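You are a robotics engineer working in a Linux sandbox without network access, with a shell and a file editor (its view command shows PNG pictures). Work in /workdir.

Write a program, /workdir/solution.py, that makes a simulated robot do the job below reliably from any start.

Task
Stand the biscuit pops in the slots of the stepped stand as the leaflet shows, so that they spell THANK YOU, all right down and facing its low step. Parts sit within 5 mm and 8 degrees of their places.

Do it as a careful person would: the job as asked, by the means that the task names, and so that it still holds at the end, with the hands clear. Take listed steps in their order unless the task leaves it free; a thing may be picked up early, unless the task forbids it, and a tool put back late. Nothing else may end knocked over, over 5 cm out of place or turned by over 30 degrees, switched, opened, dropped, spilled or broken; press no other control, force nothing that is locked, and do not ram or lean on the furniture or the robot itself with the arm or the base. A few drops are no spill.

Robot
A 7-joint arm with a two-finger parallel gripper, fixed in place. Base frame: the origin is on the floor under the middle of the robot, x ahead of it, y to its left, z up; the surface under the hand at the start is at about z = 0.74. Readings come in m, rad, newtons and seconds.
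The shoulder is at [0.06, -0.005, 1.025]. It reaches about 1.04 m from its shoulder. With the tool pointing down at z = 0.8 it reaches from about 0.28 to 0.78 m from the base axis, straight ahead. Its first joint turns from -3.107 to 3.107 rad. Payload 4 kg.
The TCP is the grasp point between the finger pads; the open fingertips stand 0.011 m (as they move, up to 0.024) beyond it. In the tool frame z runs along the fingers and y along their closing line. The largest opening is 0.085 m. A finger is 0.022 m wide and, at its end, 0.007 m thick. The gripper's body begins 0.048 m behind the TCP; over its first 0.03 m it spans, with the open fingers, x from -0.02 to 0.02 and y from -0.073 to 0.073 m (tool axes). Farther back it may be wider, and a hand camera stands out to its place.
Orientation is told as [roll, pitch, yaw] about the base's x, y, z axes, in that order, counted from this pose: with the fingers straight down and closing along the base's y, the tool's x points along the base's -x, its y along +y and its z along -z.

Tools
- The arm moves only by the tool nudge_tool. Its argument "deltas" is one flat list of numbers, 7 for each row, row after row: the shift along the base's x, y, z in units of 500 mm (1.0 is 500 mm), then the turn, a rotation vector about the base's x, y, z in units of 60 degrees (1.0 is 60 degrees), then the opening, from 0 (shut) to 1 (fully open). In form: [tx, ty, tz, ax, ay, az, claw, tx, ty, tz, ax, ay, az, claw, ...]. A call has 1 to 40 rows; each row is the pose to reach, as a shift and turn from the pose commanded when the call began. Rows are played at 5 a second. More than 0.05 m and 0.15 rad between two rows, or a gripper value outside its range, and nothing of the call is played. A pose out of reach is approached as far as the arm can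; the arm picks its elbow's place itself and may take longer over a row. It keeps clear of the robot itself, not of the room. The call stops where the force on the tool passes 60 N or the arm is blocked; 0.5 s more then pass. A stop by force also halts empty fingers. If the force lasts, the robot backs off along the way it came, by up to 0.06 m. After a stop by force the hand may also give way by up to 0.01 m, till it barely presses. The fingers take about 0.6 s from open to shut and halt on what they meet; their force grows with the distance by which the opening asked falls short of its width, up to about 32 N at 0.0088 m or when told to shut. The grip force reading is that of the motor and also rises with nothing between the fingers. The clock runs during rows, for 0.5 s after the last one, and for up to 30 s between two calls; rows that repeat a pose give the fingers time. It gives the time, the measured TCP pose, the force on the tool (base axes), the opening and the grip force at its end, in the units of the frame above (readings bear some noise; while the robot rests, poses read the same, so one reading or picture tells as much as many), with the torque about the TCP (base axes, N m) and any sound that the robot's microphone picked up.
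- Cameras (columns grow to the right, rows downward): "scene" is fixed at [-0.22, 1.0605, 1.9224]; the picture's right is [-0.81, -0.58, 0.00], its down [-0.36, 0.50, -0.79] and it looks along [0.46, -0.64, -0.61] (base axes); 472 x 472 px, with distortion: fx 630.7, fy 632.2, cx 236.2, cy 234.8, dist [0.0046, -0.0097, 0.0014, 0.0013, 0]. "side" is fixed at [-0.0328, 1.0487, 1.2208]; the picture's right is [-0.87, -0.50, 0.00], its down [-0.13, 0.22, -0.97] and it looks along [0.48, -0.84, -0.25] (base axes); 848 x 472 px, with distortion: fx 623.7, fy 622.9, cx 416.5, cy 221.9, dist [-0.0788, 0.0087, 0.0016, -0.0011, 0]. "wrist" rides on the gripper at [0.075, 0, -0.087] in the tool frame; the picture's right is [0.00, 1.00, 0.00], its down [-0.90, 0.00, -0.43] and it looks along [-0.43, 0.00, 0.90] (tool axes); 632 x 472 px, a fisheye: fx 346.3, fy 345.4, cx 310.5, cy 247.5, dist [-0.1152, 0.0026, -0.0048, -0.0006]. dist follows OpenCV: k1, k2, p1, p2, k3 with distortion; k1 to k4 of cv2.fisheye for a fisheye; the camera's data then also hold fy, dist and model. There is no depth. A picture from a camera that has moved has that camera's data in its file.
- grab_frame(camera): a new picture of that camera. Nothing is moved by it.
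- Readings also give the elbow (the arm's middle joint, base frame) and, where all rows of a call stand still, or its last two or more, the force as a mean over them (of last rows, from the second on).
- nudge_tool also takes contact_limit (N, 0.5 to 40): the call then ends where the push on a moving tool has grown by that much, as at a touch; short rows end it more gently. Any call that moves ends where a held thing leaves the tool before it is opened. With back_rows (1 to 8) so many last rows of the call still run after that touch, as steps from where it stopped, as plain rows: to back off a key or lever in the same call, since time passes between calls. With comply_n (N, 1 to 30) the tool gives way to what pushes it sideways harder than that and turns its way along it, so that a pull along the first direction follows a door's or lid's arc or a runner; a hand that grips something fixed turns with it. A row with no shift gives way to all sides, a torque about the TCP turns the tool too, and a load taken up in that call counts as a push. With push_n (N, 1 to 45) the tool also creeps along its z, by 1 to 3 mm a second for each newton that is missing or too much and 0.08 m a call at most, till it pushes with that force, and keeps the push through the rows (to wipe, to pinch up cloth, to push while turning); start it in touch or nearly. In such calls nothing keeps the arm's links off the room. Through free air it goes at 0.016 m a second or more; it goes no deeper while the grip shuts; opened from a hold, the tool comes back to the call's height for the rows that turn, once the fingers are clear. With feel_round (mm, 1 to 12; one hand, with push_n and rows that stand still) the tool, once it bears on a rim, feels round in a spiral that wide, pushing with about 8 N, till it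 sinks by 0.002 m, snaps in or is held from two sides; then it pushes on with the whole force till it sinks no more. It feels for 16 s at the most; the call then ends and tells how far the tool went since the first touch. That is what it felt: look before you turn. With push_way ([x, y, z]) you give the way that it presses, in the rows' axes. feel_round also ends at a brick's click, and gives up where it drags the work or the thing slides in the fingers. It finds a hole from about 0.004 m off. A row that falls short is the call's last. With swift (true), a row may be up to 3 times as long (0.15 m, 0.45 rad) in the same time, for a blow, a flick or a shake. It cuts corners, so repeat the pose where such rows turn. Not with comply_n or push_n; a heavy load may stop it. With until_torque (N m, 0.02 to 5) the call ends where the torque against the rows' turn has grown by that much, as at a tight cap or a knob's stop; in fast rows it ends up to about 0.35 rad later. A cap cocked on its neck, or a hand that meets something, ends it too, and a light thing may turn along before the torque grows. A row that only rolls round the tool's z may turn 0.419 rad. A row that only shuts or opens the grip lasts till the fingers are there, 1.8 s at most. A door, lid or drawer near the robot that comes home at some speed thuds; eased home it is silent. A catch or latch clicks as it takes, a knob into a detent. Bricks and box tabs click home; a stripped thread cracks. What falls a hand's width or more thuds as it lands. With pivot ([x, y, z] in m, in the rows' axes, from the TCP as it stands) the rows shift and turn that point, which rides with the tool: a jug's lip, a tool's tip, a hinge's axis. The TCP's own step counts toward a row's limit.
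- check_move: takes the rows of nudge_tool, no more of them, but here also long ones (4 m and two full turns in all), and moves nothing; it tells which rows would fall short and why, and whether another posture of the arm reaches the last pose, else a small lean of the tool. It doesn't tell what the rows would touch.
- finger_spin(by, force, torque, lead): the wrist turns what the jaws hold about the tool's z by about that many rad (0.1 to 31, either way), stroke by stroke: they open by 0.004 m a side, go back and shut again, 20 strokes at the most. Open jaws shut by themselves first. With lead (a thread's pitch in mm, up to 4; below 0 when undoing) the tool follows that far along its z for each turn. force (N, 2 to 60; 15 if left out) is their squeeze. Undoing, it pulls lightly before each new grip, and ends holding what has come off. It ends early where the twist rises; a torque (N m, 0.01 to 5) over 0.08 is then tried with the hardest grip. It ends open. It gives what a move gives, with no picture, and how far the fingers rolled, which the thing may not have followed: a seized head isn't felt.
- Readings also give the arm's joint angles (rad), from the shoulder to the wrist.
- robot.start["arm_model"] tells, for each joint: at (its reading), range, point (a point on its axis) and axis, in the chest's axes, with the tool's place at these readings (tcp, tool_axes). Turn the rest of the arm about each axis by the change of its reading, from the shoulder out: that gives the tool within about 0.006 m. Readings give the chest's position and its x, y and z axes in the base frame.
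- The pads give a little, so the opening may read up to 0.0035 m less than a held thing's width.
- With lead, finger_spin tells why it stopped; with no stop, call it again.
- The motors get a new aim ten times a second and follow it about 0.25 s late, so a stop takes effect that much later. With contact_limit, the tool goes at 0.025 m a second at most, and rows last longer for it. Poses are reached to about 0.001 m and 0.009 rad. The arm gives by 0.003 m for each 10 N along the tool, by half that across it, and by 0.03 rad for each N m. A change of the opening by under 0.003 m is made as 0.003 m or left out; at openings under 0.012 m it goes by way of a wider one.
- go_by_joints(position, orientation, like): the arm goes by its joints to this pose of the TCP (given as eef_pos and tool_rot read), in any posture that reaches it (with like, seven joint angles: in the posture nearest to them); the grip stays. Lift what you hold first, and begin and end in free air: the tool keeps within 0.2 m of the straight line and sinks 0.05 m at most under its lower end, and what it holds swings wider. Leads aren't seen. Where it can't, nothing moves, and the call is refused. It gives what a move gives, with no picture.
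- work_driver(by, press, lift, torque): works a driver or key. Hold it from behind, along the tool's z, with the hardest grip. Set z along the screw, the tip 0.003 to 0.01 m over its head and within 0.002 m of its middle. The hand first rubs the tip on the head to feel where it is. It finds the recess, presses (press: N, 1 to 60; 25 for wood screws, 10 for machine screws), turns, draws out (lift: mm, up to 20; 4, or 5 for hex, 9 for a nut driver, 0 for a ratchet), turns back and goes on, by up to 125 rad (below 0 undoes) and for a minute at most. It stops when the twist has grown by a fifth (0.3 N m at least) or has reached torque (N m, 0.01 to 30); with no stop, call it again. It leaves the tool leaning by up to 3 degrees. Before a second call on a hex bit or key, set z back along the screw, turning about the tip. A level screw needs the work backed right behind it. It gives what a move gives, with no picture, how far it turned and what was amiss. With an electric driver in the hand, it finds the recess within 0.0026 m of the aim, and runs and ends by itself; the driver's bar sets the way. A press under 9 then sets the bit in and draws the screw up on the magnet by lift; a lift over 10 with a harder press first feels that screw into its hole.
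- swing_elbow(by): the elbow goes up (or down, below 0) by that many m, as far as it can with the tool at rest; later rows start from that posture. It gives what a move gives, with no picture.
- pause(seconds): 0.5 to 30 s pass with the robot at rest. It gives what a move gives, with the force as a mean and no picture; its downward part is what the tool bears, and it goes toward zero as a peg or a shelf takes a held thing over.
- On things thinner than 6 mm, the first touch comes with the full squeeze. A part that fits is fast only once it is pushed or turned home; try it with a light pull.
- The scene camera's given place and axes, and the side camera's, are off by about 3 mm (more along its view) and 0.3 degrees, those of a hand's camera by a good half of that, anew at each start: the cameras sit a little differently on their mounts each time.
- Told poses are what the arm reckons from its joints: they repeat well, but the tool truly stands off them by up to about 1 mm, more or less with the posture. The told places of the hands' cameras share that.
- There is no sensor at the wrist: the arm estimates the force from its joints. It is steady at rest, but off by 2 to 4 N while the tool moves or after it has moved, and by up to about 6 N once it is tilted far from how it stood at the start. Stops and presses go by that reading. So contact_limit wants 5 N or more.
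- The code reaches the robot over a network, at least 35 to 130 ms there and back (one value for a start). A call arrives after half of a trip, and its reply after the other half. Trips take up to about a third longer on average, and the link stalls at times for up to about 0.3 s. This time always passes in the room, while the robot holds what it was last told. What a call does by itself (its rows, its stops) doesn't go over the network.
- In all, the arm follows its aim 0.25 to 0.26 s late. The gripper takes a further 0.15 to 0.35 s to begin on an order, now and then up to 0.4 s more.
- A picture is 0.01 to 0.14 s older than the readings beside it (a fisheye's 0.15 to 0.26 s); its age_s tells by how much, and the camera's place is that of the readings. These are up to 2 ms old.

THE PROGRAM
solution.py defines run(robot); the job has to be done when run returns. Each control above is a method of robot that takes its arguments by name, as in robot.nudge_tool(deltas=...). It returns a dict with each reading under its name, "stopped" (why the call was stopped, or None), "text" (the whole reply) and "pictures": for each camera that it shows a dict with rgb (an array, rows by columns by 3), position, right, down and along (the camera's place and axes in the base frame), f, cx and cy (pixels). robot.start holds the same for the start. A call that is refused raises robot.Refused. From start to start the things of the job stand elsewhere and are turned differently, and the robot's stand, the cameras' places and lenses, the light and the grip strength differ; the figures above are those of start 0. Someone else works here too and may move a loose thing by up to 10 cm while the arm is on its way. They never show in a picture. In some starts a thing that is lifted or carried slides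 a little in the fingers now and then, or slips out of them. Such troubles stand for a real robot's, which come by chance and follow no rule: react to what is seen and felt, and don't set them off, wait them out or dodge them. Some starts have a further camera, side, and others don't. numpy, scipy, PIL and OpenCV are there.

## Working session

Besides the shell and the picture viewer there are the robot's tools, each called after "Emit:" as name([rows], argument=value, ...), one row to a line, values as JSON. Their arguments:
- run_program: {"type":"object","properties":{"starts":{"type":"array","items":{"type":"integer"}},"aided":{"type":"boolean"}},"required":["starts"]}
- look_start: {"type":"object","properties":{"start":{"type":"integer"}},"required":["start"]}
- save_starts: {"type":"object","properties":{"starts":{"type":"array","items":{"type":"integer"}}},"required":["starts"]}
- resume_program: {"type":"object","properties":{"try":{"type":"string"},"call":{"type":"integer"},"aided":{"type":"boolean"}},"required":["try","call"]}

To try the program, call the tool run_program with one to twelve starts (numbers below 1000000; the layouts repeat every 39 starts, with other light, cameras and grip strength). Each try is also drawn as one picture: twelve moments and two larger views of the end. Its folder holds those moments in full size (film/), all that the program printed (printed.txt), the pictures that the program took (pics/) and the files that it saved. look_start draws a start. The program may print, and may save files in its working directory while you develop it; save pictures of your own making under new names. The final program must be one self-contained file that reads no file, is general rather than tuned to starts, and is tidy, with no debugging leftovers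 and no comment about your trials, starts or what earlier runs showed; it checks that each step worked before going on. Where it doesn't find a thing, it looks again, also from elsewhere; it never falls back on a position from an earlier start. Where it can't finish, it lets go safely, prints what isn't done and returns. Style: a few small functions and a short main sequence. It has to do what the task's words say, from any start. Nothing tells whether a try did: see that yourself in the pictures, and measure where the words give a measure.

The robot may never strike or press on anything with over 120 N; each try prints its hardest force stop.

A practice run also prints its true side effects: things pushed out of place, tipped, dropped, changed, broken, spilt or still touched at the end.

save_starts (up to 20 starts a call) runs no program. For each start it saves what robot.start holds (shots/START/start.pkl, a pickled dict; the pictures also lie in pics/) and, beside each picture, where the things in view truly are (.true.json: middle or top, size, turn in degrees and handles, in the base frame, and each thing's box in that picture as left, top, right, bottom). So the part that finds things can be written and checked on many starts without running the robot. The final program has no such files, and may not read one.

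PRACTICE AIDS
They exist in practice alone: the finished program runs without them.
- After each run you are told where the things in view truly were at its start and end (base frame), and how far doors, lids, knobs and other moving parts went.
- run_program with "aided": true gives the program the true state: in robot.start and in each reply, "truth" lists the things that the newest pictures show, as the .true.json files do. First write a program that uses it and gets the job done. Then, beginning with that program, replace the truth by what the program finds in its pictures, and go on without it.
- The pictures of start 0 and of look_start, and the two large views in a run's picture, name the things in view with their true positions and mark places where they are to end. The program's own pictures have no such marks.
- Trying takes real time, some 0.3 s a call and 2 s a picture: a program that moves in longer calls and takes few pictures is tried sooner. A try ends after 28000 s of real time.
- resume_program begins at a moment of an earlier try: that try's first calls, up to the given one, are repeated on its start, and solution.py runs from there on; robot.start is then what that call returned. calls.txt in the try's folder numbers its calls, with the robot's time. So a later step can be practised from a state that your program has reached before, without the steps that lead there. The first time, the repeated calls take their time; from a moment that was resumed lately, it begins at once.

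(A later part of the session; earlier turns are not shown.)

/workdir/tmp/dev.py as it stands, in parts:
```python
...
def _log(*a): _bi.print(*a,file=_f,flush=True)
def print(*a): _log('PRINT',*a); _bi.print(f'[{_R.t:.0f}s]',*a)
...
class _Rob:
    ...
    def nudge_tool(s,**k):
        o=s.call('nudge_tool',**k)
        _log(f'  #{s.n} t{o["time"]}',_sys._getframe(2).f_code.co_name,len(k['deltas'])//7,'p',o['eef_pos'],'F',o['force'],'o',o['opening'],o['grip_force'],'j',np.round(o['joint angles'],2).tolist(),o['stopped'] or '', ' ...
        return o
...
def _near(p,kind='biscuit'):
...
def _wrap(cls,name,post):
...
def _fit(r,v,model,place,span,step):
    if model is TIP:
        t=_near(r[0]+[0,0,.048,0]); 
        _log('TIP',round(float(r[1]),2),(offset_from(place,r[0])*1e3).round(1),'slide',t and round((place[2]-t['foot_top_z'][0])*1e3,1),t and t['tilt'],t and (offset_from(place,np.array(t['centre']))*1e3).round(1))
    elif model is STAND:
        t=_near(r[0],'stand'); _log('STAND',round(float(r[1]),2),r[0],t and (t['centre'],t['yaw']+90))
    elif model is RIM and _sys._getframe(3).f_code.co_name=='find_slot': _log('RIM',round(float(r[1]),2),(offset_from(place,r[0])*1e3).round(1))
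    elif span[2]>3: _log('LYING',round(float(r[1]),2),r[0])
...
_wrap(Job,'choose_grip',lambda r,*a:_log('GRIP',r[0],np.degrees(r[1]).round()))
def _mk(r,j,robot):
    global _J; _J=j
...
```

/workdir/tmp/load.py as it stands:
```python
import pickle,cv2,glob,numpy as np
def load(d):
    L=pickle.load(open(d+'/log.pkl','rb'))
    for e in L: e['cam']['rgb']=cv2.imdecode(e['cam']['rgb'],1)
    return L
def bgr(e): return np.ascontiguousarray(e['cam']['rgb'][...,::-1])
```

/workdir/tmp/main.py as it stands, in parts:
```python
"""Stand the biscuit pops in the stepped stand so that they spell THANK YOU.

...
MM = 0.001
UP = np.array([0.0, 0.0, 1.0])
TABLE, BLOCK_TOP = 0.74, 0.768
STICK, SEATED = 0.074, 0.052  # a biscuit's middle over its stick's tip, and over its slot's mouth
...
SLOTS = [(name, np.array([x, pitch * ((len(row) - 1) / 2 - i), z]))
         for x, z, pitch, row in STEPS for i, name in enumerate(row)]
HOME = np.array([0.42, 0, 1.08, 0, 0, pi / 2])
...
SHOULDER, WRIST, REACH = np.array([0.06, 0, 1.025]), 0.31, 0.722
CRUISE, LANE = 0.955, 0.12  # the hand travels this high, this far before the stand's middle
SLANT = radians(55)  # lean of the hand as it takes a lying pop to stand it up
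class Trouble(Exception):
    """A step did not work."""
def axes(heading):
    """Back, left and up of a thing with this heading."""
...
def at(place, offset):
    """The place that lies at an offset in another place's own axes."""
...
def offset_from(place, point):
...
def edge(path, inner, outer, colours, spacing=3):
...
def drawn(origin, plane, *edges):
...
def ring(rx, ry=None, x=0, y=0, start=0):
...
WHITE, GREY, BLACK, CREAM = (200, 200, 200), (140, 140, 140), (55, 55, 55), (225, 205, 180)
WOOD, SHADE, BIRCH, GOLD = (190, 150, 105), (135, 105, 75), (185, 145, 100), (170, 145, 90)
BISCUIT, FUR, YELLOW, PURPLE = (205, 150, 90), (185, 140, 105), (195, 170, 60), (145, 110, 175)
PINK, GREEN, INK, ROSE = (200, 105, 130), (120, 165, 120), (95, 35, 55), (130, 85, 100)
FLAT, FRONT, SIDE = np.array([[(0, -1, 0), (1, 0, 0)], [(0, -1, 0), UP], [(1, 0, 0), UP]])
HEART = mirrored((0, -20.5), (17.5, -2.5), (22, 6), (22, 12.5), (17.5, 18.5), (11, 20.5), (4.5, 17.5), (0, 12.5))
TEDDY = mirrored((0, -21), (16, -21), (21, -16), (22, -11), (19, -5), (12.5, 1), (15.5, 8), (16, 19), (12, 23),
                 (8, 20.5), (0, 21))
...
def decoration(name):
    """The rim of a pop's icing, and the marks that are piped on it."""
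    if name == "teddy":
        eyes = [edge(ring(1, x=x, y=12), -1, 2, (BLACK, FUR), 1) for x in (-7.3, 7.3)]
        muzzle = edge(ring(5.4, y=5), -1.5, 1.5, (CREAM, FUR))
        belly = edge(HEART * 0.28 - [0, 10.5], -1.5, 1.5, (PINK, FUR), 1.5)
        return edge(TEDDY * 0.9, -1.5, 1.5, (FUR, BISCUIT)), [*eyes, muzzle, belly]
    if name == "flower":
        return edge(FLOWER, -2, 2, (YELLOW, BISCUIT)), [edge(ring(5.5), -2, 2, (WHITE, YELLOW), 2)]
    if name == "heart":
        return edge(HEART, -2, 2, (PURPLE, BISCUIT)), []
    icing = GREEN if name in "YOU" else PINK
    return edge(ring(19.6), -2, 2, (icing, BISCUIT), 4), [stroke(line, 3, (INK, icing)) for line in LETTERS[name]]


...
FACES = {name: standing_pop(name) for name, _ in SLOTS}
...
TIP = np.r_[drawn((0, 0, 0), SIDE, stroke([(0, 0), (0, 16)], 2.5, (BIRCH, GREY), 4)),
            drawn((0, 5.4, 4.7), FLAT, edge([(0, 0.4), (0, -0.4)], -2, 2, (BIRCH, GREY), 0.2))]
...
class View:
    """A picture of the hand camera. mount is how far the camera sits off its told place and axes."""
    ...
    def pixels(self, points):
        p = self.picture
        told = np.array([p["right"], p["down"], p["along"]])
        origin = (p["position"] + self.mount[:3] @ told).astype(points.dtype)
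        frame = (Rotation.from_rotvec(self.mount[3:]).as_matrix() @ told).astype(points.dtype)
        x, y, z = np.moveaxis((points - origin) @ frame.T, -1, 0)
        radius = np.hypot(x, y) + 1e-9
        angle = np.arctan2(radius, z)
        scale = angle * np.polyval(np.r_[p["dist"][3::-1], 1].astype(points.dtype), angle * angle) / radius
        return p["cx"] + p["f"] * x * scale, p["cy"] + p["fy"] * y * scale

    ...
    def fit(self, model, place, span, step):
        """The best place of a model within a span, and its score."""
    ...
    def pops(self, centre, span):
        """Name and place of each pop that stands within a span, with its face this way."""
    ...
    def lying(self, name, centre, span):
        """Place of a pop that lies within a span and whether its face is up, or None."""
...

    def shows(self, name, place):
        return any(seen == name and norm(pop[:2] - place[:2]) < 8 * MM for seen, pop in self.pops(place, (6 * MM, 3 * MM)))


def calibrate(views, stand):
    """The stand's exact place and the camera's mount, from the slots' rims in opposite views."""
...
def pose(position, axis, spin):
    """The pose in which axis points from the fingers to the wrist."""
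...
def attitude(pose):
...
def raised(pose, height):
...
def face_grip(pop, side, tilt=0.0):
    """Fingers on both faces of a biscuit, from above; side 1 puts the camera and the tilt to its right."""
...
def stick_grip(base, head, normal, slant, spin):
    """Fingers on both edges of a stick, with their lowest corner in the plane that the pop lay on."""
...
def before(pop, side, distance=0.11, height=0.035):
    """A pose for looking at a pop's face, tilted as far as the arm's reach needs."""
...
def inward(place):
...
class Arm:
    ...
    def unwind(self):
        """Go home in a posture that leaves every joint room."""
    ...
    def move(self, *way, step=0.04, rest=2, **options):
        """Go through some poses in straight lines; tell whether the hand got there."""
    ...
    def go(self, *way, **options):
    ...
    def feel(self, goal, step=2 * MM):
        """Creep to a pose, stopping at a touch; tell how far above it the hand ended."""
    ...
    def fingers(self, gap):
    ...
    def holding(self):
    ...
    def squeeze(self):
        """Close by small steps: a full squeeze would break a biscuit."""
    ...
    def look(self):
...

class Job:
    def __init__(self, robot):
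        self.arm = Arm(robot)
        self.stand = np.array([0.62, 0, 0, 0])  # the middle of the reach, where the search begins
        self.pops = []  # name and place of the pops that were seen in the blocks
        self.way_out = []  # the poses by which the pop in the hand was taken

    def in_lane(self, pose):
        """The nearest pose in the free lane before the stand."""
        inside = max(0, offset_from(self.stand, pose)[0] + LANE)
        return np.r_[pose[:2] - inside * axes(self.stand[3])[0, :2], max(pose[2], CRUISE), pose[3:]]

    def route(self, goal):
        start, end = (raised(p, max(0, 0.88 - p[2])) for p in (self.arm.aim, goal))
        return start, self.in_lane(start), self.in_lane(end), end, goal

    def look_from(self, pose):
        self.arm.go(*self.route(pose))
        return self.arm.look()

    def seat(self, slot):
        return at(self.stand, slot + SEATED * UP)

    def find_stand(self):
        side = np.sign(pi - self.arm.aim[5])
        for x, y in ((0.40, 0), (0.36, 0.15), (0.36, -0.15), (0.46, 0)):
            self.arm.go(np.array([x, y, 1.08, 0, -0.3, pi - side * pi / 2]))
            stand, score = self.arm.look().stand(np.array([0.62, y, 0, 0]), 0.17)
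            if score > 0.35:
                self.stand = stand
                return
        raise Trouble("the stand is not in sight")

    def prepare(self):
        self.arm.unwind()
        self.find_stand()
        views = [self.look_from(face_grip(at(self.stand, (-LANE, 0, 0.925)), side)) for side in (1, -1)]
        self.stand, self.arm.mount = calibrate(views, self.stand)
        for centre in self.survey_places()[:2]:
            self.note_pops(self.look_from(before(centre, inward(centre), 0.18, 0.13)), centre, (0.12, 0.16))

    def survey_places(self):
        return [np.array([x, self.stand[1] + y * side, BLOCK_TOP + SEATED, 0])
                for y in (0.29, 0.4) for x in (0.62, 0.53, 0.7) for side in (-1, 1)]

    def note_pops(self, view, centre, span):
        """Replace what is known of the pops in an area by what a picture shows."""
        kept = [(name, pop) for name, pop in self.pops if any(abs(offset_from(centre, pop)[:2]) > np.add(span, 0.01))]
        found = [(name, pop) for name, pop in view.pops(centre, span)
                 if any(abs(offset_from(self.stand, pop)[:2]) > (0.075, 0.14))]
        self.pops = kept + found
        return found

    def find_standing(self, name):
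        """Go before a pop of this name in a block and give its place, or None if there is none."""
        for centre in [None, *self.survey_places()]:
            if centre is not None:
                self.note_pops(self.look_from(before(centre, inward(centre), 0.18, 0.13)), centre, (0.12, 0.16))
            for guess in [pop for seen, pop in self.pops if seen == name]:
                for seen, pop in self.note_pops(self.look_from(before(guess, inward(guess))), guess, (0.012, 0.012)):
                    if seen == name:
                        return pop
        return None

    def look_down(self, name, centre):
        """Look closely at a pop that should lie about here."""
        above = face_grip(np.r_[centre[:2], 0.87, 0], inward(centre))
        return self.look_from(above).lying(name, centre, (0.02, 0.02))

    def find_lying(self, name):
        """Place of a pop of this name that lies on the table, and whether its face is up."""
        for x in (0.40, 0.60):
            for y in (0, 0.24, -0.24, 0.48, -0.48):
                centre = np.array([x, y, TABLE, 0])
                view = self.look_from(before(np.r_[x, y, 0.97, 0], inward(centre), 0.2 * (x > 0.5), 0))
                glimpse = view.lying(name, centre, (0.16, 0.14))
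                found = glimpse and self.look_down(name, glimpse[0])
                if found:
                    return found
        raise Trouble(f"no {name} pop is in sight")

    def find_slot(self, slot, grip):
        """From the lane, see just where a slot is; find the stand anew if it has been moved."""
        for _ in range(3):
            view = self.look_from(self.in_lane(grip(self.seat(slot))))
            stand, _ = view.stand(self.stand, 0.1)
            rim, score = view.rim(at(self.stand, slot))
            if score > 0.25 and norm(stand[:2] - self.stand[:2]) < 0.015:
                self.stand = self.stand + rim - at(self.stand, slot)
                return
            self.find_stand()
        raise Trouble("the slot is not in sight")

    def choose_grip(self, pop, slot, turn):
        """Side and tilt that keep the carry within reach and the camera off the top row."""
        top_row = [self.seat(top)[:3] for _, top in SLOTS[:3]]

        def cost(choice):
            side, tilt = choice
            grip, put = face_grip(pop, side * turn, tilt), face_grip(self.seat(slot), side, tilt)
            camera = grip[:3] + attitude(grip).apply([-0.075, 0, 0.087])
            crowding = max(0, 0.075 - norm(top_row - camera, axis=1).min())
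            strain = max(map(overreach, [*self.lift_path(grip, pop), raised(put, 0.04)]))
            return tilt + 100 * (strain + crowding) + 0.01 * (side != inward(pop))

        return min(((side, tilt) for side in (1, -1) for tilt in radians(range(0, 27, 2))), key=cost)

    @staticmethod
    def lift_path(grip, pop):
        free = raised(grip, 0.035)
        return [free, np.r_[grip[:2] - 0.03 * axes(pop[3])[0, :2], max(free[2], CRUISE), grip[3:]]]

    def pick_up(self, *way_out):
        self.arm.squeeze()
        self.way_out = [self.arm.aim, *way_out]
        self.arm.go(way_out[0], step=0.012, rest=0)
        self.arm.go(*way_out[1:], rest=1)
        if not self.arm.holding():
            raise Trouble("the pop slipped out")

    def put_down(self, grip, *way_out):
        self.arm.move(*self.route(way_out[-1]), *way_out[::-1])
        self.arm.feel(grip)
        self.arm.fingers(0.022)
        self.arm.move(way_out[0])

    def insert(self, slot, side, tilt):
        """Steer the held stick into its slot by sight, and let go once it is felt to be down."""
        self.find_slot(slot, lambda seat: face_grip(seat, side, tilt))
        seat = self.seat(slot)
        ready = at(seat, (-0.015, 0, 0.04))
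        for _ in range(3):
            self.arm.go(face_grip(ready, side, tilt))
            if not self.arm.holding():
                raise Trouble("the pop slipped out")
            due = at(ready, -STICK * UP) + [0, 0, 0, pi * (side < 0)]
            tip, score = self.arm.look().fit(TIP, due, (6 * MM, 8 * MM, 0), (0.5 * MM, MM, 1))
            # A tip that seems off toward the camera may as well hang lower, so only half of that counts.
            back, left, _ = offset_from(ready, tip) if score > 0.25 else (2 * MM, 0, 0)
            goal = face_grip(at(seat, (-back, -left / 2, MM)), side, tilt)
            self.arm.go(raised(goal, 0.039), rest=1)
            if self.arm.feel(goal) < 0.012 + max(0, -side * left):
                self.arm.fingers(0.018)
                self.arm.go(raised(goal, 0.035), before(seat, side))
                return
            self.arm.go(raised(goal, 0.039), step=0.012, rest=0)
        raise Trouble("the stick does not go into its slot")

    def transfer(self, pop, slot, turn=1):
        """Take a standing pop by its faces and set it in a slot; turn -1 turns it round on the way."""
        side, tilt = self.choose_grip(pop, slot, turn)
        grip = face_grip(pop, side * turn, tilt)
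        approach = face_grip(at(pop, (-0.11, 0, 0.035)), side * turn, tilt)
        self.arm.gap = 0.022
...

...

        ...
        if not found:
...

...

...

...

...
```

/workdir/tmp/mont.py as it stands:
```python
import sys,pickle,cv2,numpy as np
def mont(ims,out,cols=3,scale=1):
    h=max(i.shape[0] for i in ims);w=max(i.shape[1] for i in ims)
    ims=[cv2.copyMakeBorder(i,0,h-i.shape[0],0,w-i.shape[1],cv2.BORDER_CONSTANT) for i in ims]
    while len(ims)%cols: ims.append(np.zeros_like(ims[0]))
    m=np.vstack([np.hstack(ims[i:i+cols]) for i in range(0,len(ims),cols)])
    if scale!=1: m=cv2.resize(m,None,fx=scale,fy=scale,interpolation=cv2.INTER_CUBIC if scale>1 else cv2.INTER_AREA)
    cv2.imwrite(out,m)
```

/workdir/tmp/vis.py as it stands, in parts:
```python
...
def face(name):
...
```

```bash
cd /workdir && python3 -c "
import sys; sys.path.insert(0,'tmp')
from load import *
from collections import Counter
import glob
for r in sorted(glob.glob('runs/00[89]*')):
    try: L=load(r)
    except Exception as e: print(r,e); continue
    print(r,list(L[0].keys()),dict(Counter(e['tag'].split()[0] for e in L)))
" | cut -c1-250; python3 - <<'E'
import json,glob,numpy as np
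for s in (0,1,2):
    T=json.load(open(f'/workdir/shots/{s}/pics/000_scene.true.json'))['things']
    for b in T:
        if 'block' in b['name']:
            h=np.radians(b['yaw']+90); A=np.array([[np.cos(h),np.sin(h)],[-np.sin(h),np.cos(h)]])
            o=[(A@(np.array(t['centre'][:2])-b['centre'][:2])*1e3).round().tolist() for t in T if 'pop' in t['name']]
            print(s,b['name'],sorted(x for x in o if abs(x[1])<120))
E
```

```text
runs/008_start16 ['tag', 'cam', 'state', 'truth'] {'overview': 1, 'front': 13, 'graze': 3, 'edge': 13, 'grip': 13, 'carry': 13, 'pre': 13, 'placed': 12, 'lost': 1, 'final': 1}
runs/008_start17 ['tag', 'cam', 'state', 'truth'] {'overview': 1, 'front': 13, 'graze': 3, 'edge': 13, 'grip': 13, 'carry': 13, 'pre': 13, 'placed': 13, 'final': 1}
runs/008_start2 ['tag', 'cam', 'state', 'truth'] {'overview': 1, 'front': 13, 'graze': 3, 'edge': 13, 'grip': 13, 'carry': 13, 'pre': 13, 'placed': 13, 'final': 1}
runs/008_start3 ['tag', 'cam', 'state', 'truth'] {'overview': 1, 'front': 13, 'graze': 3, 'edge': 13, 'grip': 13, 'carry': 13, 'pre': 13, 'lost': 4, 'placed': 9, 'final': 1}
runs/008_start33 ['tag', 'cam', 'state', 'truth'] {'overview': 1, 'front': 13, 'graze': 3, 'edge': 13, 'grip': 13, 'carry': 13, 'pre': 13, 'placed': 13, 'final': 1}
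runs/008_start35 ['tag', 'cam', 'state', 'truth'] {'overview': 1, 'front': 13, 'graze': 3, 'edge': 13, 'grip': 13, 'carry': 13, 'pre': 13, 'placed': 13, 'final': 1}
runs/008_start4 ['tag', 'cam', 'state', 'truth'] {'overview': 1, 'front': 13, 'graze': 3, 'edge': 13, 'grip': 13, 'carry': 13, 'pre': 13, 'placed': 11, 'lost': 2, 'final': 1}
runs/008_start5 ['tag', 'cam', 'state', 'truth'] {'overview': 1, 'front': 13, 'graze': 3, 'edge': 13, 'grip': 13, 'carry': 13, 'pre': 13, 'placed': 13, 'final': 1}
runs/008_start6 ['tag', 'cam', 'state', 'truth'] {'overview': 1, 'front': 13, 'graze': 3, 'edge': 13, 'grip': 13, 'carry': 13, 'pre': 13, 'placed': 13, 'final': 1}
runs/008_start7 ['tag', 'cam', 'state', 'truth'] {'overview': 1, 'front': 13, 'graze': 3, 'edge': 13, 'grip': 13, 'carry': 13, 'pre': 13, 'placed': 13, 'final': 1}
runs/009_start11 ['tag', 'cam', 'state', 'truth'] {'home': 1, 'overview': 1, 'cal': 2, 'survey': 2, 'look': 13, 'carry': 4, 'dropped': 4, 'dropscene': 4, 'lying': 4}
runs/009_start26 ['tag', 'cam', 'state', 'truth'] {'home': 1, 'overview': 1, 'cal': 2, 'survey': 2, 'look': 13, 'carry': 4, 'dropped': 4, 'dropscene': 4, 'lying': 4}
runs/009_start3 ['tag', 'cam', 'state', 'truth'] {'home': 1, 'overview': 1, 'cal': 2, 'survey': 2, 'look': 13, 'carry': 4, 'dropped': 4, 'dropscene': 4, 'lying': 4}
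runs/009_start4 ['tag', 'cam', 'state', 'truth'] {'home': 1, 'overview': 1, 'cal': 2, 'survey': 2, 'look': 13, 'carry': 4, 'dropped': 4, 'dropscene': 4, 'lying': 4}
runs/009_start8 ['tag', 'cam', 'state', 'truth'] {'home': 1, 'overview': 1, 'cal': 2, 'survey': 2, 'look': 13, 'carry': 4, 'dropped': 4, 'dropscene': 4, 'lying': 3}
runs/009_start9 ['tag', 'cam', 'state', 'truth'] {'home': 1, 'overview': 1, 'cal': 2, 'survey': 2, 'look': 13, 'carry': 4, 'dropped': 4, 'dropscene': 4, 'lying': 4}
0 waiting block [[-41.0, -43.0], [-41.0, 73.0], [-40.0, 15.0], [35.0, 44.0], [36.0, -72.0], [36.0, -14.0]]
1 drying block [[-42.0, -57.0], [-42.0, 1.0], [-41.0, 58.0], [34.0, -86.0], [34.0, 87.0], [35.0, -28.0], [35.0, 29.0]]
2 drying block [[-41.0, -58.0], [-41.0, 0.0], [-40.0, 58.0], [35.0, -86.0], [35.0, -28.0], [35.0, 88.0], [36.0, 30.0]]
```

```bash
cd /workdir && cat > tmp/ev.py <<'E'
import sys; sys.path.insert(0,'tmp')
from load import *
import main; from main import *
import pickle,os,glob
np.set_printoptions(precision=2,suppress=True,linewidth=200)
def nm(t): 
    n=t['name'].replace(' biscuit pop','').replace('letter ',''); return n.upper() if len(n)==1 else n
def cases():
    if os.path.exists('tmp/cases.pkl'): return pickle.load(open('tmp/cases.pkl','rb'))
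    C=[]
    for r in sorted(glob.glob('runs/00[89]*')+glob.glob('runs/010*')):
        L=load(r); cnt={}
        for i,e in enumerate(L):
            tag=e['tag']
            if tag.split()[0] not in('front','placed','final','survey','look','is_set','look_from') or 'find_lying' in tag or 'find_slot' in tag or 'look_down' in tag: continue
            if 'fy' not in e['cam'] or len(e['cam']['dist'])!=4: continue
            cnt[tag]=cnt.get(tag,0)+1
            if cnt[tag]>30: continue
            C.append((r[5:],i,tag,e['cam'],e.get('mount',np.zeros(6)),e['truth'],np.array(e['state']['eef_pos'])))
    pickle.dump(C,open('tmp/cases.pkl','wb')); return C
def standing(c,name=None):
    for t in c[5] or []:
        if 'pop' in t['name'] and t['tilt']<8 and (name is None or nm(t)==name):
            z=t['foot_top_z'][0]+STICK
            p=np.r_[t['centre'][:2],z,radians(t['yaw']+90)]; p[3]=(p[3]+pi/2)%pi-pi/2
            o=offset_from(p,np.array(c[3]['position']))
            if -0.3<o[0]<-0.085 and abs(o[1])<0.2: yield t,p,o
E
cat > tmp/t2.py <<'E'
from ev import *
C=cases(); print(len(C))
def teddy(rimsel,eyecol,nose,sp=3):
    eyes=[edge(ring(1,x=x,y=12),-1,2,(eyecol,FUR),1.5) for x in (-7.3,7.3)]
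    muzzle=edge(ring(5.4,y=5),-1.5,1.5,(CREAM,FUR))
    belly=edge(HEART*0.28-[0,10.5],-1.5,1.5,(PINK,FUR),1.5)
    rim=edge((TEDDY*0.9)[rimsel],-1.5,1.5,(FUR,BISCUIT),sp)
    marks=[*eyes,muzzle,belly]
    return np.concatenate([drawn((-4.8,0,0),FRONT,rim)]+[drawn((-6.8,0,0),FRONT,m) for m in marks])
V={'old':FACES['teddy'],'head':teddy(slice(5,-5),BLACK,0),'head+eye':teddy(slice(5,-5),SHADE,0),'arms':teddy(slice(3,-3),SHADE,0),'top':teddy(slice(6,-6),SHADE,0,2)}
res={k:[] for k in V}; fal={k:[] for k in V}
for c in C[::2]:
    v=View(c[3],c[4])
    for t,p,o in standing(c):
        u,w=v.pixels(p[:3])
        if not(40<u<590 and 30<w<330): continue
        if nm(t)!='teddy' and np.random.rand()>0.15: continue
        for k,M in V.items():
            q,s=v.fit(M,p,(.006,.003,radians(15)),(.003,.003,radians(15)))
            (res if nm(t)=='teddy' else fal)[k].append((s,p[2]>0.89,*(offset_from(p,q)[:2]*1e3),np.degrees(q[3]-p[3]),np.sign(o[1]),o[0]))
for k in V:
    R=np.array(res[k]); F=np.array(fal[k])
    for seated in (0,1):
        r=R[R[:,1]==seated]; print(k,'seated',seated,len(r),'score',np.percentile(r[:,0],[0,5,50]),'back',r[:,2].mean().round(1),r[:,2].std().round(1),'left',r[:,3].mean().round(1),r[:,3].std().round(1),'yaw',(r[:,4]*r[:,5]).mean().round(1),r[:,4].std().round(1))
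    print('   false',len(F),np.percentile(F[:,0],[50,95,100]))
E
cd tmp && sed -i "s#'tmp/#'/workdir/tmp/#g; s#'runs/#'/workdir/runs/#g; s#r\[5:\]#r[14:]#" ev.py && time python3 t2.py
```

```text
609Traceback (most recent call last):
  File "/workdir/tmp/t2.py", line 14, in <module>
    for t,p,o in standing(c):
                 ~~~~~~~~^^^
  File "/workdir/tmp/ev.py", line 23, in standing
    if 'pop' in t['name'] and t['tilt']<8 and (name is None or nm(t)==name):
                ~^^^^^^^^
TypeError: string indices must be integers, not 'str'

real	0m12.741s
user	0m10.621s
sys	0m2.104s
```

```bash
cd /workdir/tmp && python3 -c "
from ev import *
for c in cases():
    if c[5] and not isinstance(c[5],list): print(c[:3],type(c[5]),list(c[5].items())[:2]); break
from collections import Counter
print(Counter((c[0][:3],type(c[5]).__name__) for c in cases()))
"
```

```text
('008_start16', 1, 'front teddyL') <class 'dict'> [('stepped stand', {'name': 'stepped stand', 'centre': [0.641, -0.059, 0.795], 'size': [0.28, 0.15, 0.11], 'yaw': -92.0, 'tilt': 0, 'foot_top_z': [0.74, 0.85]}), ('teddyL', {'name': 'teddy biscuit pop', 'centre': [0.671, 0.259, 0.794], 'size': [0.044, 0.009, 0.096], 'yaw': -95.0, 'tilt': 2, 'foot_top_z': [0.746, 0.842]})]
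Counter({('008', 'dict'): 263, ('010', 'list'): 256, ('009', 'dict'): 90})
```

```bash
cd /workdir/tmp && sed -i "s/for t in c\[5\] or \[\]:/for t in (c[5].values() if isinstance(c[5],dict) else c[5] or []):/" ev.py && time python3 t2.py
```

```text
609
old seated 0 52 score [0.45 0.48 0.55] back 1.6 2.0 left 0.0 1.2 yaw -1.6 1.9
old seated 1 64 score [0.23 0.25 0.38] back 1.5 1.7 left -0.1 1.7 yaw 3.7 9.5
   false 106 [0.29 0.34 0.36]
head seated 0 52 score [0.52 0.54 0.62] back 1.6 2.0 left 0.2 1.2 yaw -2.2 3.0
head seated 1 64 score [0.38 0.4  0.57] back 1.2 1.5 left 0.3 1.2 yaw 3.2 7.8
   false 106 [0.32 0.37 0.4 ]
head+eye seated 0 52 score [0.55 0.59 0.68] back 1.3 2.0 left 0.1 1.2 yaw -1.3 1.9
head+eye seated 1 64 score [0.41 0.45 0.63] back 1.2 1.5 left 0.2 1.1 yaw 2.2 5.0
   false 106 [0.33 0.38 0.4 ]
arms seated 0 52 score [0.55 0.6  0.68] back 1.2 2.0 left 0.0 1.2 yaw -1.5 1.8
arms seated 1 64 score [0.36 0.39 0.58] back 1.0 1.6 left 0.2 1.2 yaw 2.4 5.2
   false 106 [0.31 0.36 0.4 ]
top seated 0 52 score [0.56 0.59 0.69] back 1.4 2.0 left 0.1 1.2 yaw -0.7 1.3
top seated 1 64 score [0.42 0.46 0.63] back 1.2 1.5 left 0.2 1.0 yaw 2.0 4.3
   false 106 [0.37 0.43 0.45]
real	0m7.785s
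user	0m7.504s
sys	0m0.350s
```

```bash
cd /workdir/tmp && python3 - <<'E'
import re
s=open('main.py').read()
s=s.replace("""        eyes = [edge(ring(1, x=x, y=12), -1, 2, (BLACK, FUR), 1) for x in (-7.3, 7.3)]""","""        eyes = [edge(ring(1, x=x, y=12), -1, 2, (SHADE, FUR), 1.5) for x in (-7.3, 7.3)]""")
s=s.replace("edge(TEDDY * 0.9, -1.5, 1.5, (FUR, BISCUIT))","edge(TEDDY[5:-5] * 0.9, -1.5, 1.5, (FUR, BISCUIT))")
open('main.py','w').write(s)
E
cat > t3.py <<'E'
from ev import *
from mont import mont
C=cases(); R={}
low=[]
for c in C:
    v=View(c[3],c[4])
    for t,p,o in standing(c):
        u,w=v.pixels(p[:3])
        if not(40<u<590 and 30<w<330): continue
        seated=any('stand' in b['name'] and norm(np.array(b['centre'][:2])-p[:2])<0.14 for b in (c[5].values() if isinstance(c[5],dict) else c[5]))
        if not seated: continue
        n=nm(t); q,s=v.fit(FACES[n],p,(.006,.003,radians(15)),(.003,.003,radians(15)))
        close=norm(o)<0.21
        R.setdefault((n,close),[]).append(s)
        if close and n=='teddy': low.append((s,c,p,o))
for k in sorted(R): print(k,len(R[k]),np.percentile(R[k],[0,5,25,50]))
low.sort(key=lambda x:x[0]); ims=[]
for s,c,p,o in low[:12]:
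    print(round(s,2),c[:3],o)
    u,w=View(c[3],c[4]).pixels(p[:3]); im=cv2.copyMakeBorder(c[3]['rgb'][...,::-1],60,60,60,60,0)
    ims.append(cv2.resize(im[int(w):int(w)+120,int(u):int(u)+120],None,fx=2.5,fy=2.5))
mont(ims,'m.png',6)
E
python3 t3.py
```

```text
('A', np.False_) 20 [0.38 0.38 0.6  0.64]
('A', np.True_) 13 [0.65 0.66 0.67 0.68]
('H', np.False_) 19 [0.05 0.55 0.64 0.71]
('H', np.True_) 18 [0.71 0.71 0.71 0.72]
('K', np.False_) 15 [0.56 0.57 0.61 0.65]
('K', np.True_) 4 [0.66 0.66 0.68 0.68]
('N', np.False_) 27 [0.05 0.43 0.6  0.65]
('N', np.True_) 10 [0.13 0.37 0.69 0.72]
('O', np.False_) 21 [0.34 0.34 0.37 0.54]
('O', np.True_) 14 [0.6  0.61 0.63 0.65]
('T', np.False_) 21 [0.58 0.58 0.59 0.7 ]
('T', np.True_) 17 [0.61 0.62 0.67 0.68]
('U', np.False_) 20 [0.39 0.39 0.42 0.51]
('U', np.True_) 14 [0.61 0.61 0.63 0.64]
('Y', np.False_) 21 [0.36 0.36 0.38 0.53]
('Y', np.True_) 12 [0.59 0.59 0.59 0.6 ]
('flower', np.False_) 10 [0.16 0.4  0.73 0.74]
('flower', np.True_) 17 [0.61 0.64 0.65 0.66]
('heart', np.False_) 40 [0.5  0.52 0.53 0.6 ]
('heart', np.True_) 14 [0.58 0.58 0.6  0.61]
('teddy', np.False_) 45 [0.41 0.42 0.5  0.56]
('teddy', np.True_) 90 [0.53 0.56 0.62 0.65]
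0.53 ('010_start3', 43, 'is_set fill') [-0.11 -0.01  0.15]
0.54 ('010_start4', 42, 'is_set fill') [-0.11 -0.01  0.15]
0.56 ('010_start4', 263, 'look_from <genexpr>') [-0.11 -0.    0.15]
0.56 ('010_start4', 264, 'is_set run') [-0.11 -0.    0.15]
0.56 ('010_start4', 262, 'look_from <genexpr>') [-0.11  0.01  0.15]
0.56 ('010_start26', 42, 'is_set fill') [-0.11 -0.01  0.15]
0.6 ('010_start4', 21, 'look_from <genexpr>') [-0.11  0.07  0.15]
0.61 ('010_start4', 31, 'look_from <genexpr>') [-0.11  0.07  0.15]
0.61 ('010_start3', 21, 'look_from <genexpr>') [-0.11  0.07  0.15]
0.61 ('010_start4', 8, 'is_set fill') [-0.11  0.08  0.15]
0.61 ('010_start3', 20, 'look_from <genexpr>') [-0.11 -0.08  0.15]
0.61 ('010_start4', 63, 'look_from <genexpr>') [-0.11  0.07  0.15]
```

View /workdir/tmp/m.png

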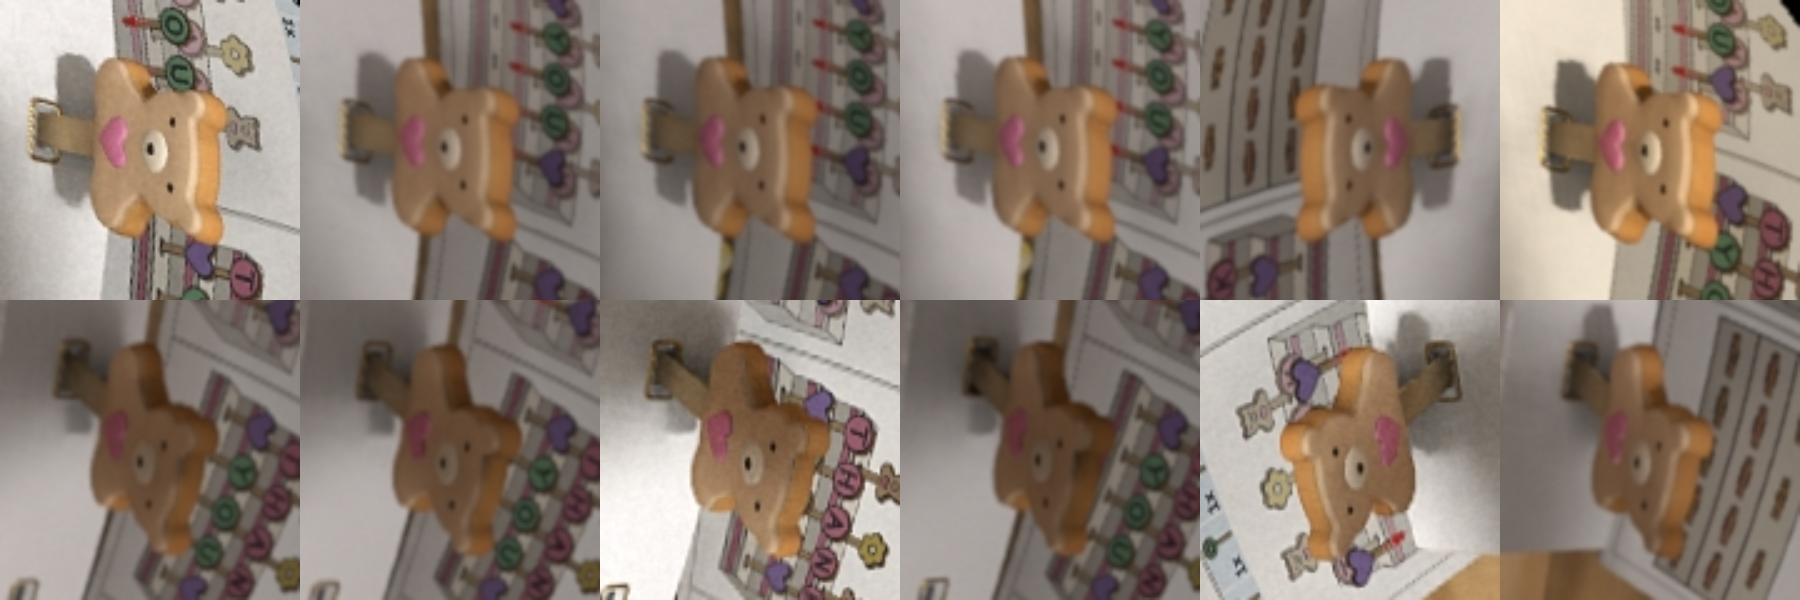

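```bash
cd /workdir && grep -il 'left the\|slip' runs/*/out.txt runs/*/printed.txt runs/*/calls.txt 2>/dev/null; grep -n -i -B6 -A3 'left the\|slip\|lost' runs/008_start16/out.txt | cut -c1-330 | head -40
```

```text
runs/008_start16/out.txt
runs/009_start8/out.txt
85-joint angles: [-0.471, 0.771, 0.157, 1.009, -0.11, 1.367, 2.297]
86-elbow: [0.3189, -0.1381, 1.326]
87-joints allow a turn about the tool's z of: [5.76, -0.873]
88-chest position: [0.0, -0.0, 1.0247]
89-chest axes: [[1.0, 0.0, 0.0001], [0.0, 1.0, 0.0], [-0.0001, 0.0, 1.0]]
90-heard: thud, thud
91:stopped in row 5: the held thing left the tool; the commanded pose is now the measured one [ 0.47  -0.177  0.96   0.     0.     4.677]
92-   inhand carry a [ 219.3  -66.3 -204.4] tilt 89 o 0.0043
93-   pre t 179.8 p [0.6288, -0.0581, 0.9213] e [-0.2  0.5 -0.7 -3.9  2.1  3.7] F [-0.2, 0.1, -1.2] o 0.0043 0.2 [-0.03, 0.719, 0.141, 1.211, -0.096, 1.218, 1.709]
94-   inhand pre a [ 482.8  -76.4 -177.4] tilt 90 o 0.0043
95:LOST a
96-{'name': 'letter a biscuit pop', 'centre': [0.537, -0.539, 0.746], 'size': [0.044, 0.011, 0.096], 'yaw': -23.0, 'tilt': 90, 'foot_top_z': [0.74, 0.751]}
97-n side -1 tilt 0.0
98-   front t 183.5 p [0.5497, -0.425, 0.9269] e [-0.4 -0.5  0.4  1.6  5.  -0.8] F [0.1, -0.3, 0.3] o 0.0302 0.0 [-0.991, 0.684, -0.096, 1.456, -0.634, 0.728, 2.92]
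```

```bash
cd /workdir && sed -n 70,91p runs/008_start16/out.txt | cut -c1-300; grep -n -i 'left the' runs/009_start8/out.txt | cut -c1-300;  grep -n -B14 -i 'left the' runs/009_start8/out.txt | cut -c1-200 | head -40
```

```text
   inhand placed h [  1.2   1.7 -84.9] tilt 3 o 0.018
   -> [0.639, -0.005, 0.836] 3 [ 0.6429 -0.005   0.81  ]
a side -1 tilt 0.0
   front t 164.1 p [0.6153, -0.3301, 0.9264] e [ 0.2 -1.6 -0.1  1.  -0.  -1.8] F [-2.0, 0.9, 0.4] o 0.0299 0.1 [-0.831, 0.642, -0.183, 1.557, -0.536, 0.543, 2.683]
   edge t 167.2 p [0.6884, -0.2956, 0.878] e [ 0.4 -0.6  0.  -3.5  3.6 -1.4] F [0.1, -0.4, -0.9] o 0.0299 0.1 [-0.408, 1.129, 0.143, 0.497, -0.124, 1.522, 2.168]
   down t 168.8 p [0.6889, -0.2956, 0.8482] e [-0.1 -0.7  0.2 -3.2  1.6 -1.4] F [-1.6, -1.5, -0.7] o 0.0299 0.0 [-0.407, 1.143, 0.138, 0.559, -0.122, 1.443, 2.171]
   grip 0.004 0.0108 16.0
   inhand grip a [ -0.6   0.3 -54.1] tilt 1 o 0.0108
STOP time: 176.8
eef_pos: [0.5769, -0.3088, 0.9529]
tool_rot: [0.002, -0.003, -1.45]
force: [-0.6, -0.8, 0.9]
wrist_torque: [0.23, -0.06, -0.02]
opening: 0.0043
grip_force: 0.2
joint angles: [-0.471, 0.771, 0.157, 1.009, -0.11, 1.367, 2.297]
elbow: [0.3189, -0.1381, 1.326]
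joints allow a turn about the tool's z of: [5.76, -0.873]
chest position: [0.0, -0.0, 1.0247]
chest axes: [[1.0, 0.0, 0.0001], [0.0, 1.0, 0.0], [-0.0001, 0.0, 1.0]]
heard: thud, thud
stopped in row 5: the held thing left the tool; the commanded pose is now the measured one [ 0.47  -0.177  0.96   0.     0.     4.677]
19:stopped in row 12: the held thing left the tool; the commanded pose is now the measured one [ 0.42   0.205  0.851 -0.244  0.     4.712]
5-   survey t 32.3 p [0.4161, -0.2158, 0.9703] e [ 0.3 -0.6  0.3 -0.7 -5.  -1.6] F [0.1, -0.7, 0.9] o 0.0296 0.0 [-1.112, 0.445, -0.806, 1.696, 0.347, 1.145, 1.639]
6-STOP time: 54.9
7-eef_pos: [0.4441, 0.0835, 0.9507]
8-tool_rot: [0.003, -0.25, -1.574]
9-force: [-0.4, -0.3, 1.2]
10-wrist_torque: [0.22, 0.04, 0.03]
11-opening: 0.0081
12-grip_force: 0.3
13-joint angles: [-0.131, 0.471, -0.749, 1.751, 0.557, 1.237, 0.744]
14-elbow: [0.2452, -0.0311, 1.4021]
15-joints allow a turn about the tool's z of: [4.189, -2.967]
16-chest position: [-0.0001, 0.0001, 1.0248]
17-chest axes: [[1.0, 0.0001, 0.0], [-0.0001, 1.0, 0.0], [0.0, 0.0, 1.0]]
18-heard: thud
19:stopped in row 12: the held thing left the tool; the commanded pose is now the measured one [ 0.42   0.205  0.851 -0.244  0.     4.712]
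```

```bash
cd /workdir && cp tmp/main.py tmp/main_v1.py && python3 - <<'E'
s=open('tmp/main.py').read()
def rep(a,b):
    global s
    assert s.count(a)==1,(s.count(a),a)
    s=s.replace(a,b)
rep('''    def shows(self, name, place):
        return any(seen == name and norm(pop[:2] - place[:2]) < 8 * MM for seen, pop in self.pops(place, (6 * MM, 3 * MM)))
''','''    def standing(self, name, place, span):
        """Place of a pop of this name that stands within a span, or None."""
        return next((pop for seen, pop in self.pops(place, span) if seen == name), None)

    def shows(self, name, seat):
        pop = self.standing(name, seat, (6 * MM, 3 * MM))
        return pop is not None and norm(pop[:2] - seat[:2]) < 8 * MM


def squared(pops):
    """The pops of one block with the heading of its rows, which is more exact than that of a face."""
    if not pops:
        return pops
    heading = np.median([pop[3] for _, pop in pops])
    back, left, _ = axes(heading) @ np.transpose([a[:3] - b[:3] for _, a in pops for _, b in pops])
    row = abs(back) < 0.03
    heading -= back[row] @ left[row] / (left[row] @ left[row] + 0.002)
    return [(name, np.r_[pop[:3], heading]) for name, pop in pops]
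''')
a=s.index('class Job:'); 
s=s[:a]+'''class Job:
    def __init__(self, robot):
        self.arm = Arm(robot)
        self.stand = np.array([0.62, 0, 0, 0])  # the middle of the reach, where the search begins
        self.pops = []  # name and place of the pops that were seen in the blocks
        self.way_out = []  # the poses by which the pop in the hand was taken
        self.loose = False  # whether a pop has been taken and not yet been seen to stand again

    def in_lane(self, pose):
        """The nearest pose in the free lane before the stand."""
        inside = max(0, offset_from(self.stand, pose)[0] + LANE)
        return np.r_[pose[:2] - inside * axes(self.stand[3])[0, :2], max(pose[2], CRUISE), pose[3:]]

    def route(self, goal):
        """The way to a pose: straight if it is a short level hop, else by the lane."""
        if all(abs(goal - self.arm.aim) < (0.13, 0.13, 0.02, 0.5, 0.5, 0.5)):
            return [goal]
        start, end = (raised(p, max(0, 0.88 - p[2])) for p in (self.arm.aim, goal))
        return [start, self.in_lane(start), self.in_lane(end), end, goal]

    def look_from(self, pose):
        self.arm.go(*self.route(pose))
        return self.arm.look()

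    def seat(self, slot):
        return at(self.stand, slot + SEATED * UP)

    def find_stand(self):
        side = np.sign(pi - self.arm.aim[5])
        for x, y in ((0.40, 0), (0.36, 0.15), (0.36, -0.15), (0.46, 0)):
            self.arm.go(np.array([x, y, 1.08, 0, -0.3, pi - side * pi / 2]))
            stand, score = self.arm.look().stand(np.array([0.62, y, 0, 0]), 0.17)
            if score > 0.35:
                self.stand = stand
                return
        raise Trouble("the stand is not in sight")

    def prepare(self):
        self.arm.unwind()
        self.find_stand()
        views = [self.look_from(face_grip(at(self.stand, (-LANE, 0, 0.925)), side)) for side in (1, -1)]
        self.stand, self.arm.mount = calibrate(views, self.stand)
        for centre in self.survey_places()[:2]:
            self.survey(centre)

    def survey_places(self):
        return [np.array([x, self.stand[1] + y * side, BLOCK_TOP + SEATED, 0])
                for x, y in ((0.62, 0.29), (0.53, 0.38), (0.7, 0.38)) for side in (-1, 1)]

    def survey(self, centre):
        """Replace what is known of the pops round a place by what a new picture shows."""
        found = self.look_from(before(centre, inward(centre), 0.18, 0.13)).pops(centre, (0.12, 0.16))
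        self.pops = [(name, pop) for name, pop in self.pops if abs(pop[1] - centre[1]) > 0.25] + squared(
            [(name, pop) for name, pop in found if any(abs(offset_from(self.stand, pop)[:2]) > (0.075, 0.14))])

    def find_standing(self, name):
        """Go before a pop of this name in a block and give its place, or None if there is none."""
        for centre in [None, *self.survey_places()]:
            if centre is not None:
                self.survey(centre)
            for known in [pop for seen, pop in self.pops if seen == name]:
                pop = self.look_from(before(known, inward(known))).standing(name, known, (6 * MM, 6 * MM))
                if pop is not None and abs(pop[3] - known[3]) < radians(8):
                    return np.r_[pop[:3], known[3]]
        return None

    def look_down(self, name, centre):
        """Look closely at a pop that should lie about here."""
        above = face_grip(np.r_[centre[:2], 0.87, 0], inward(centre))
        return self.look_from(above).lying(name, centre, (0.02, 0.02))

    def find_lying(self, name):
        """Place of a pop of this name that lies on the table and whether its face is up, or None."""
        centres = [np.array([x, y, TABLE, 0]) for x in (0.40, 0.60) for y in (0, 0.24, -0.24, 0.48, -0.48)]
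        for centre in sorted(centres, key=lambda centre: norm(centre[:2] - self.arm.aim[:2])):
            above = np.r_[centre[:2], 0.97, 0]
            view = self.look_from(before(above, inward(centre), 0.2 * (centre[0] > 0.5), 0))
            glimpse = view.lying(name, centre, (0.16, 0.14))
            found = glimpse and self.look_down(name, glimpse[0])
            if found:
                return found
        return None

    def find_slot(self, slot, side, tilt=0.0):
        """From the lane, see just where a slot is; find the stand anew if it has been moved."""
        for _ in range(3):
            view = self.look_from(self.in_lane(face_grip(self.seat(slot), side, tilt)))
            stand, _ = view.stand(self.stand, 0.1)
            rim, score = view.rim(at(self.stand, slot))
            if score > 0.25 and norm(stand[:2] - self.stand[:2]) < 0.015:
                self.stand = self.stand + rim - at(self.stand, slot)
                return self.seat(slot)
            self.find_stand()
        raise Trouble("the slot is not in sight")

    def choose_grip(self, pop, slot, turn):
        """Side and tilt that keep the carry within reach and the camera off the top row."""
        top_row = [self.seat(top)[:3] for _, top in SLOTS[:3]]

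        def cost(choice):
            side, tilt = choice
            grip, put = face_grip(pop, side * turn, tilt), face_grip(self.seat(slot), side, tilt)
            camera = grip[:3] + attitude(grip).apply([-0.075, 0, 0.087])
            crowding = max(0, 0.075 - norm(top_row - camera, axis=1).min())
            strain = max(map(overreach, [*self.lift_path(grip, pop), raised(put, 0.04)]))
            return tilt + 100 * (strain + crowding) + 0.1 * (side != inward(pop))

        return min(((side, tilt) for side in (1, -1) for tilt in radians(range(0, 27, 2))), key=cost)

    @staticmethod
    def lift_path(grip, pop):
        free = raised(grip, 0.035)
        return [free, np.r_[grip[:2] - 0.03 * axes(pop[3])[0, :2], max(free[2], CRUISE), grip[3:]]]

    def pick_up(self, *way_out):
        """Grip and lift; a stick that binds in its hole lifts the block too, which the arm feels."""
        self.arm.squeeze()
        self.way_out, self.loose = [self.arm.aim, *way_out], True
        weight = -self.arm.state["force"][2]
        self.arm.go(way_out[0], step=0.012, rest=3)
        if -self.arm.state["force"][2] > weight + 4.5:
            self.put_down(*self.way_out[:2])
            raise Trouble("the stick binds in its hole")
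        self.arm.go(*way_out[1:], rest=1)
        if not self.arm.holding():
            raise Trouble("the pop slipped out")

    def put_down(self, grip, *way_out):
        self.arm.move(*self.route(way_out[-1]), *way_out[::-1])
        self.loose = self.arm.feel(grip) > 3 * MM or not self.arm.holding()
        self.arm.fingers(0.022)
        self.arm.move(way_out[0])

    def insert(self, slot, side, tilt):
        """Steer the held stick into its slot by sight, and let go once it is felt to be down."""
        seat = self.find_slot(slot, side, tilt)
        ready = at(seat, (-0.015, 0, 0.04))
        for _ in range(3):
            self.arm.go(face_grip(ready, side, tilt))
            if not self.arm.holding():
                raise Trouble("the pop slipped out")
            due = at(ready, -STICK * UP) + [0, 0, 0, pi * (side < 0)]
            tip, score = self.arm.look().fit(TIP, due, (6 * MM, 8 * MM, 0), (0.5 * MM, MM, 1))
            # A tip that seems off toward the camera may as well hang lower, so only half of that counts.
            back, left, _ = offset_from(ready, tip) if score > 0.25 else (2 * MM, 0, 0)
            goal = face_grip(at(seat, (-back, -left / 2, MM)), side, tilt)
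            self.arm.go(raised(goal, 0.039), rest=1)
            if self.arm.feel(goal) < 0.012 + max(0, -side * left):
                self.arm.fingers(0.018)
                self.arm.go(raised(goal, 0.035), before(seat, side))
                return
            self.arm.go(raised(goal, 0.039), step=0.012, rest=0)
        raise Trouble("the stick does not go into its slot")

    def transfer(self, pop, slot, turn=1):
        """Take a standing pop by its faces and set it in a slot; turn -1 turns it round on the way."""
        side, tilt = self.choose_grip(pop, slot, turn)
        grip = face_grip(pop, side * turn, tilt)
        self.arm.gap = 0.022
        self.arm.go(*self.route(raised(grip, 0.035)))
        if self.arm.feel(grip, step=5 * MM) > 3 * MM:
            raise Trouble("something is in the fingers' way")
        self.pops = [(name, other) for name, other in self.pops if norm(other[:3] - pop[:3]) > 0.02]
        self.pick_up(*self.lift_path(grip, pop))
        self.insert(slot, side, tilt)

    def take_lying(self, pop, slant, spin):
        """Take a lying pop by its stick, with the fingertips just over the table."""
        grip = stick_grip(pop, axes(pop[3])[0], UP, slant, spin)
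        self.arm.gap = 0.022
        self.arm.go(*self.route(raised(grip, 0.02)))
        if self.arm.feel(raised(grip, -6 * MM), step=1.5 * MM) > 11 * MM:
            raise Trouble("something is in the fingers' way")
        self.arm.go(raised(self.arm.aim, 1.2 * MM))
        self.pick_up(raised(grip, 0.03))

    def rescue(self, name, slot):
        """Bring a fallen pop to a free spot and stand it up in its slot; tell whether there was one."""
        found = self.find_lying(name)
        if not found:
            return False
        pop, side = found[0], 1 if offset_from(self.seat(slot), SHOULDER)[1] > 0 else -1
        spot, spin = np.array([0.38, 0, TABLE, pi - side * pi / 2]), (pop[3] - pi / 2) % pi + pi / 2
        self.take_lying(pop, 0, spin)
        grip = stick_grip(spot, axes(spot[3])[0], UP, 0, (spot[3] + spin - pop[3]) % (2 * pi))
        self.put_down(raised(grip, MM), raised(grip, 0.02))
        self.loose = True
        seat = self.find_slot(slot, side)
        found = self.look_down(name, spot)
        if not found:
            raise Trouble("the pop is not where it was laid")
        pop, face_up = found
        self.take_lying(pop, SLANT, pop[3] % (2 * pi))
        base = at(seat, (2.5 * MM if face_up else 6.5 * MM, 0, 6 * MM))
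        goal = stick_grip(base, UP, -axes(seat[3])[0], SLANT, seat[3] + pi - side * pi)
        self.arm.go(*self.route(raised(goal, 0.028)))
        if self.arm.feel(goal) > 6 * MM:
            raise Trouble("the stick does not go into its slot")
        self.arm.fingers(0.022)
        self.arm.go(goal + np.r_[0.07 * attitude(goal).apply(UP), 0, 0, 0])
        self.withdraw()
        if not face_up:
            self.transfer(seat, slot, turn=-1)
        return True

    def fetch(self, name, slot):
        """Set a pop from a block in a slot; tell whether there was one."""
        pop = self.find_standing(name)
        if pop is not None:
            self.transfer(pop, slot)
        return pop is not None

    def is_set(self, name, slot):
        """Whether the pop stands right down in its slot, seen from here or else from close by."""
        seat = self.seat(slot)
        return self.arm.look().shows(name, seat) or any(
            self.look_from(before(seat, side)).shows(name, seat) for side in (1, -1))

    def withdraw(self):
        """Put back what the hand still holds, and go home."""
        held = self.arm.holding()
        self.arm.fingers(self.arm.gap if held else 0.022)
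        self.arm.move(raised(self.arm.aim, 0.035))
        if held:
            self.put_down(*self.way_out)
        self.arm.move(*self.route(HOME))
        self.arm.unwind()

    def fill(self, name, slot):
        self.loose = False
        for _ in range(4):
            try:
                ways = (self.rescue, self.fetch) if self.loose else (self.fetch, self.rescue)
                if not any(way(name, slot) for way in ways):
                    print(f"{name}: no such pop is in sight")
                    return
                if self.is_set(name, slot):
                    return
            except Trouble as trouble:
                print(f"{name}: {trouble}")
                self.withdraw()


def run(robot):
    job = Job(robot)
    try:
        job.prepare()
        for name, slot in SLOTS:
            job.fill(name, slot)
        view = job.look_from(before(job.seat(SLOTS[5][1]), 1, 0.2, 0.12))
        missing = [name for name, slot in SLOTS if not (view.shows(name, job.seat(slot)) or job.is_set(name, slot))]
        print("Not in place: " + ", ".join(missing) if missing else "All pops stand in their slots.")
    except Trouble as trouble:
        print(f"The job is not done: {trouble}")
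    job.withdraw()
'''
open('tmp/main.py','w').write(s)
d=open('tmp/dev.py').read()
d=d.replace("'F',o['force'],","'F',o['force'],'T',o['wrist_torque'],")
d=d.replace("def _mk(r,j,robot):","""def _fs(r,j,name):
    if r is not None:
        t=_near(r-[0,0,.026,0]); _log('TARGET',name,t and (t['name'],(offset_from(r,np.array(t['centre']))[:2]*1e3).round(1),round(np.degrees(r[3])-t['yaw']-90,1)))
_wrap(Job,'find_standing',_fs)
def _mk(r,j,robot):""")
open('tmp/dev.py','w').write(d)
E
cat tmp/main.py tmp/dev.py > solution.py && python3 -c "import solution" && rm -f out.txt
```

```text
(no output)
```

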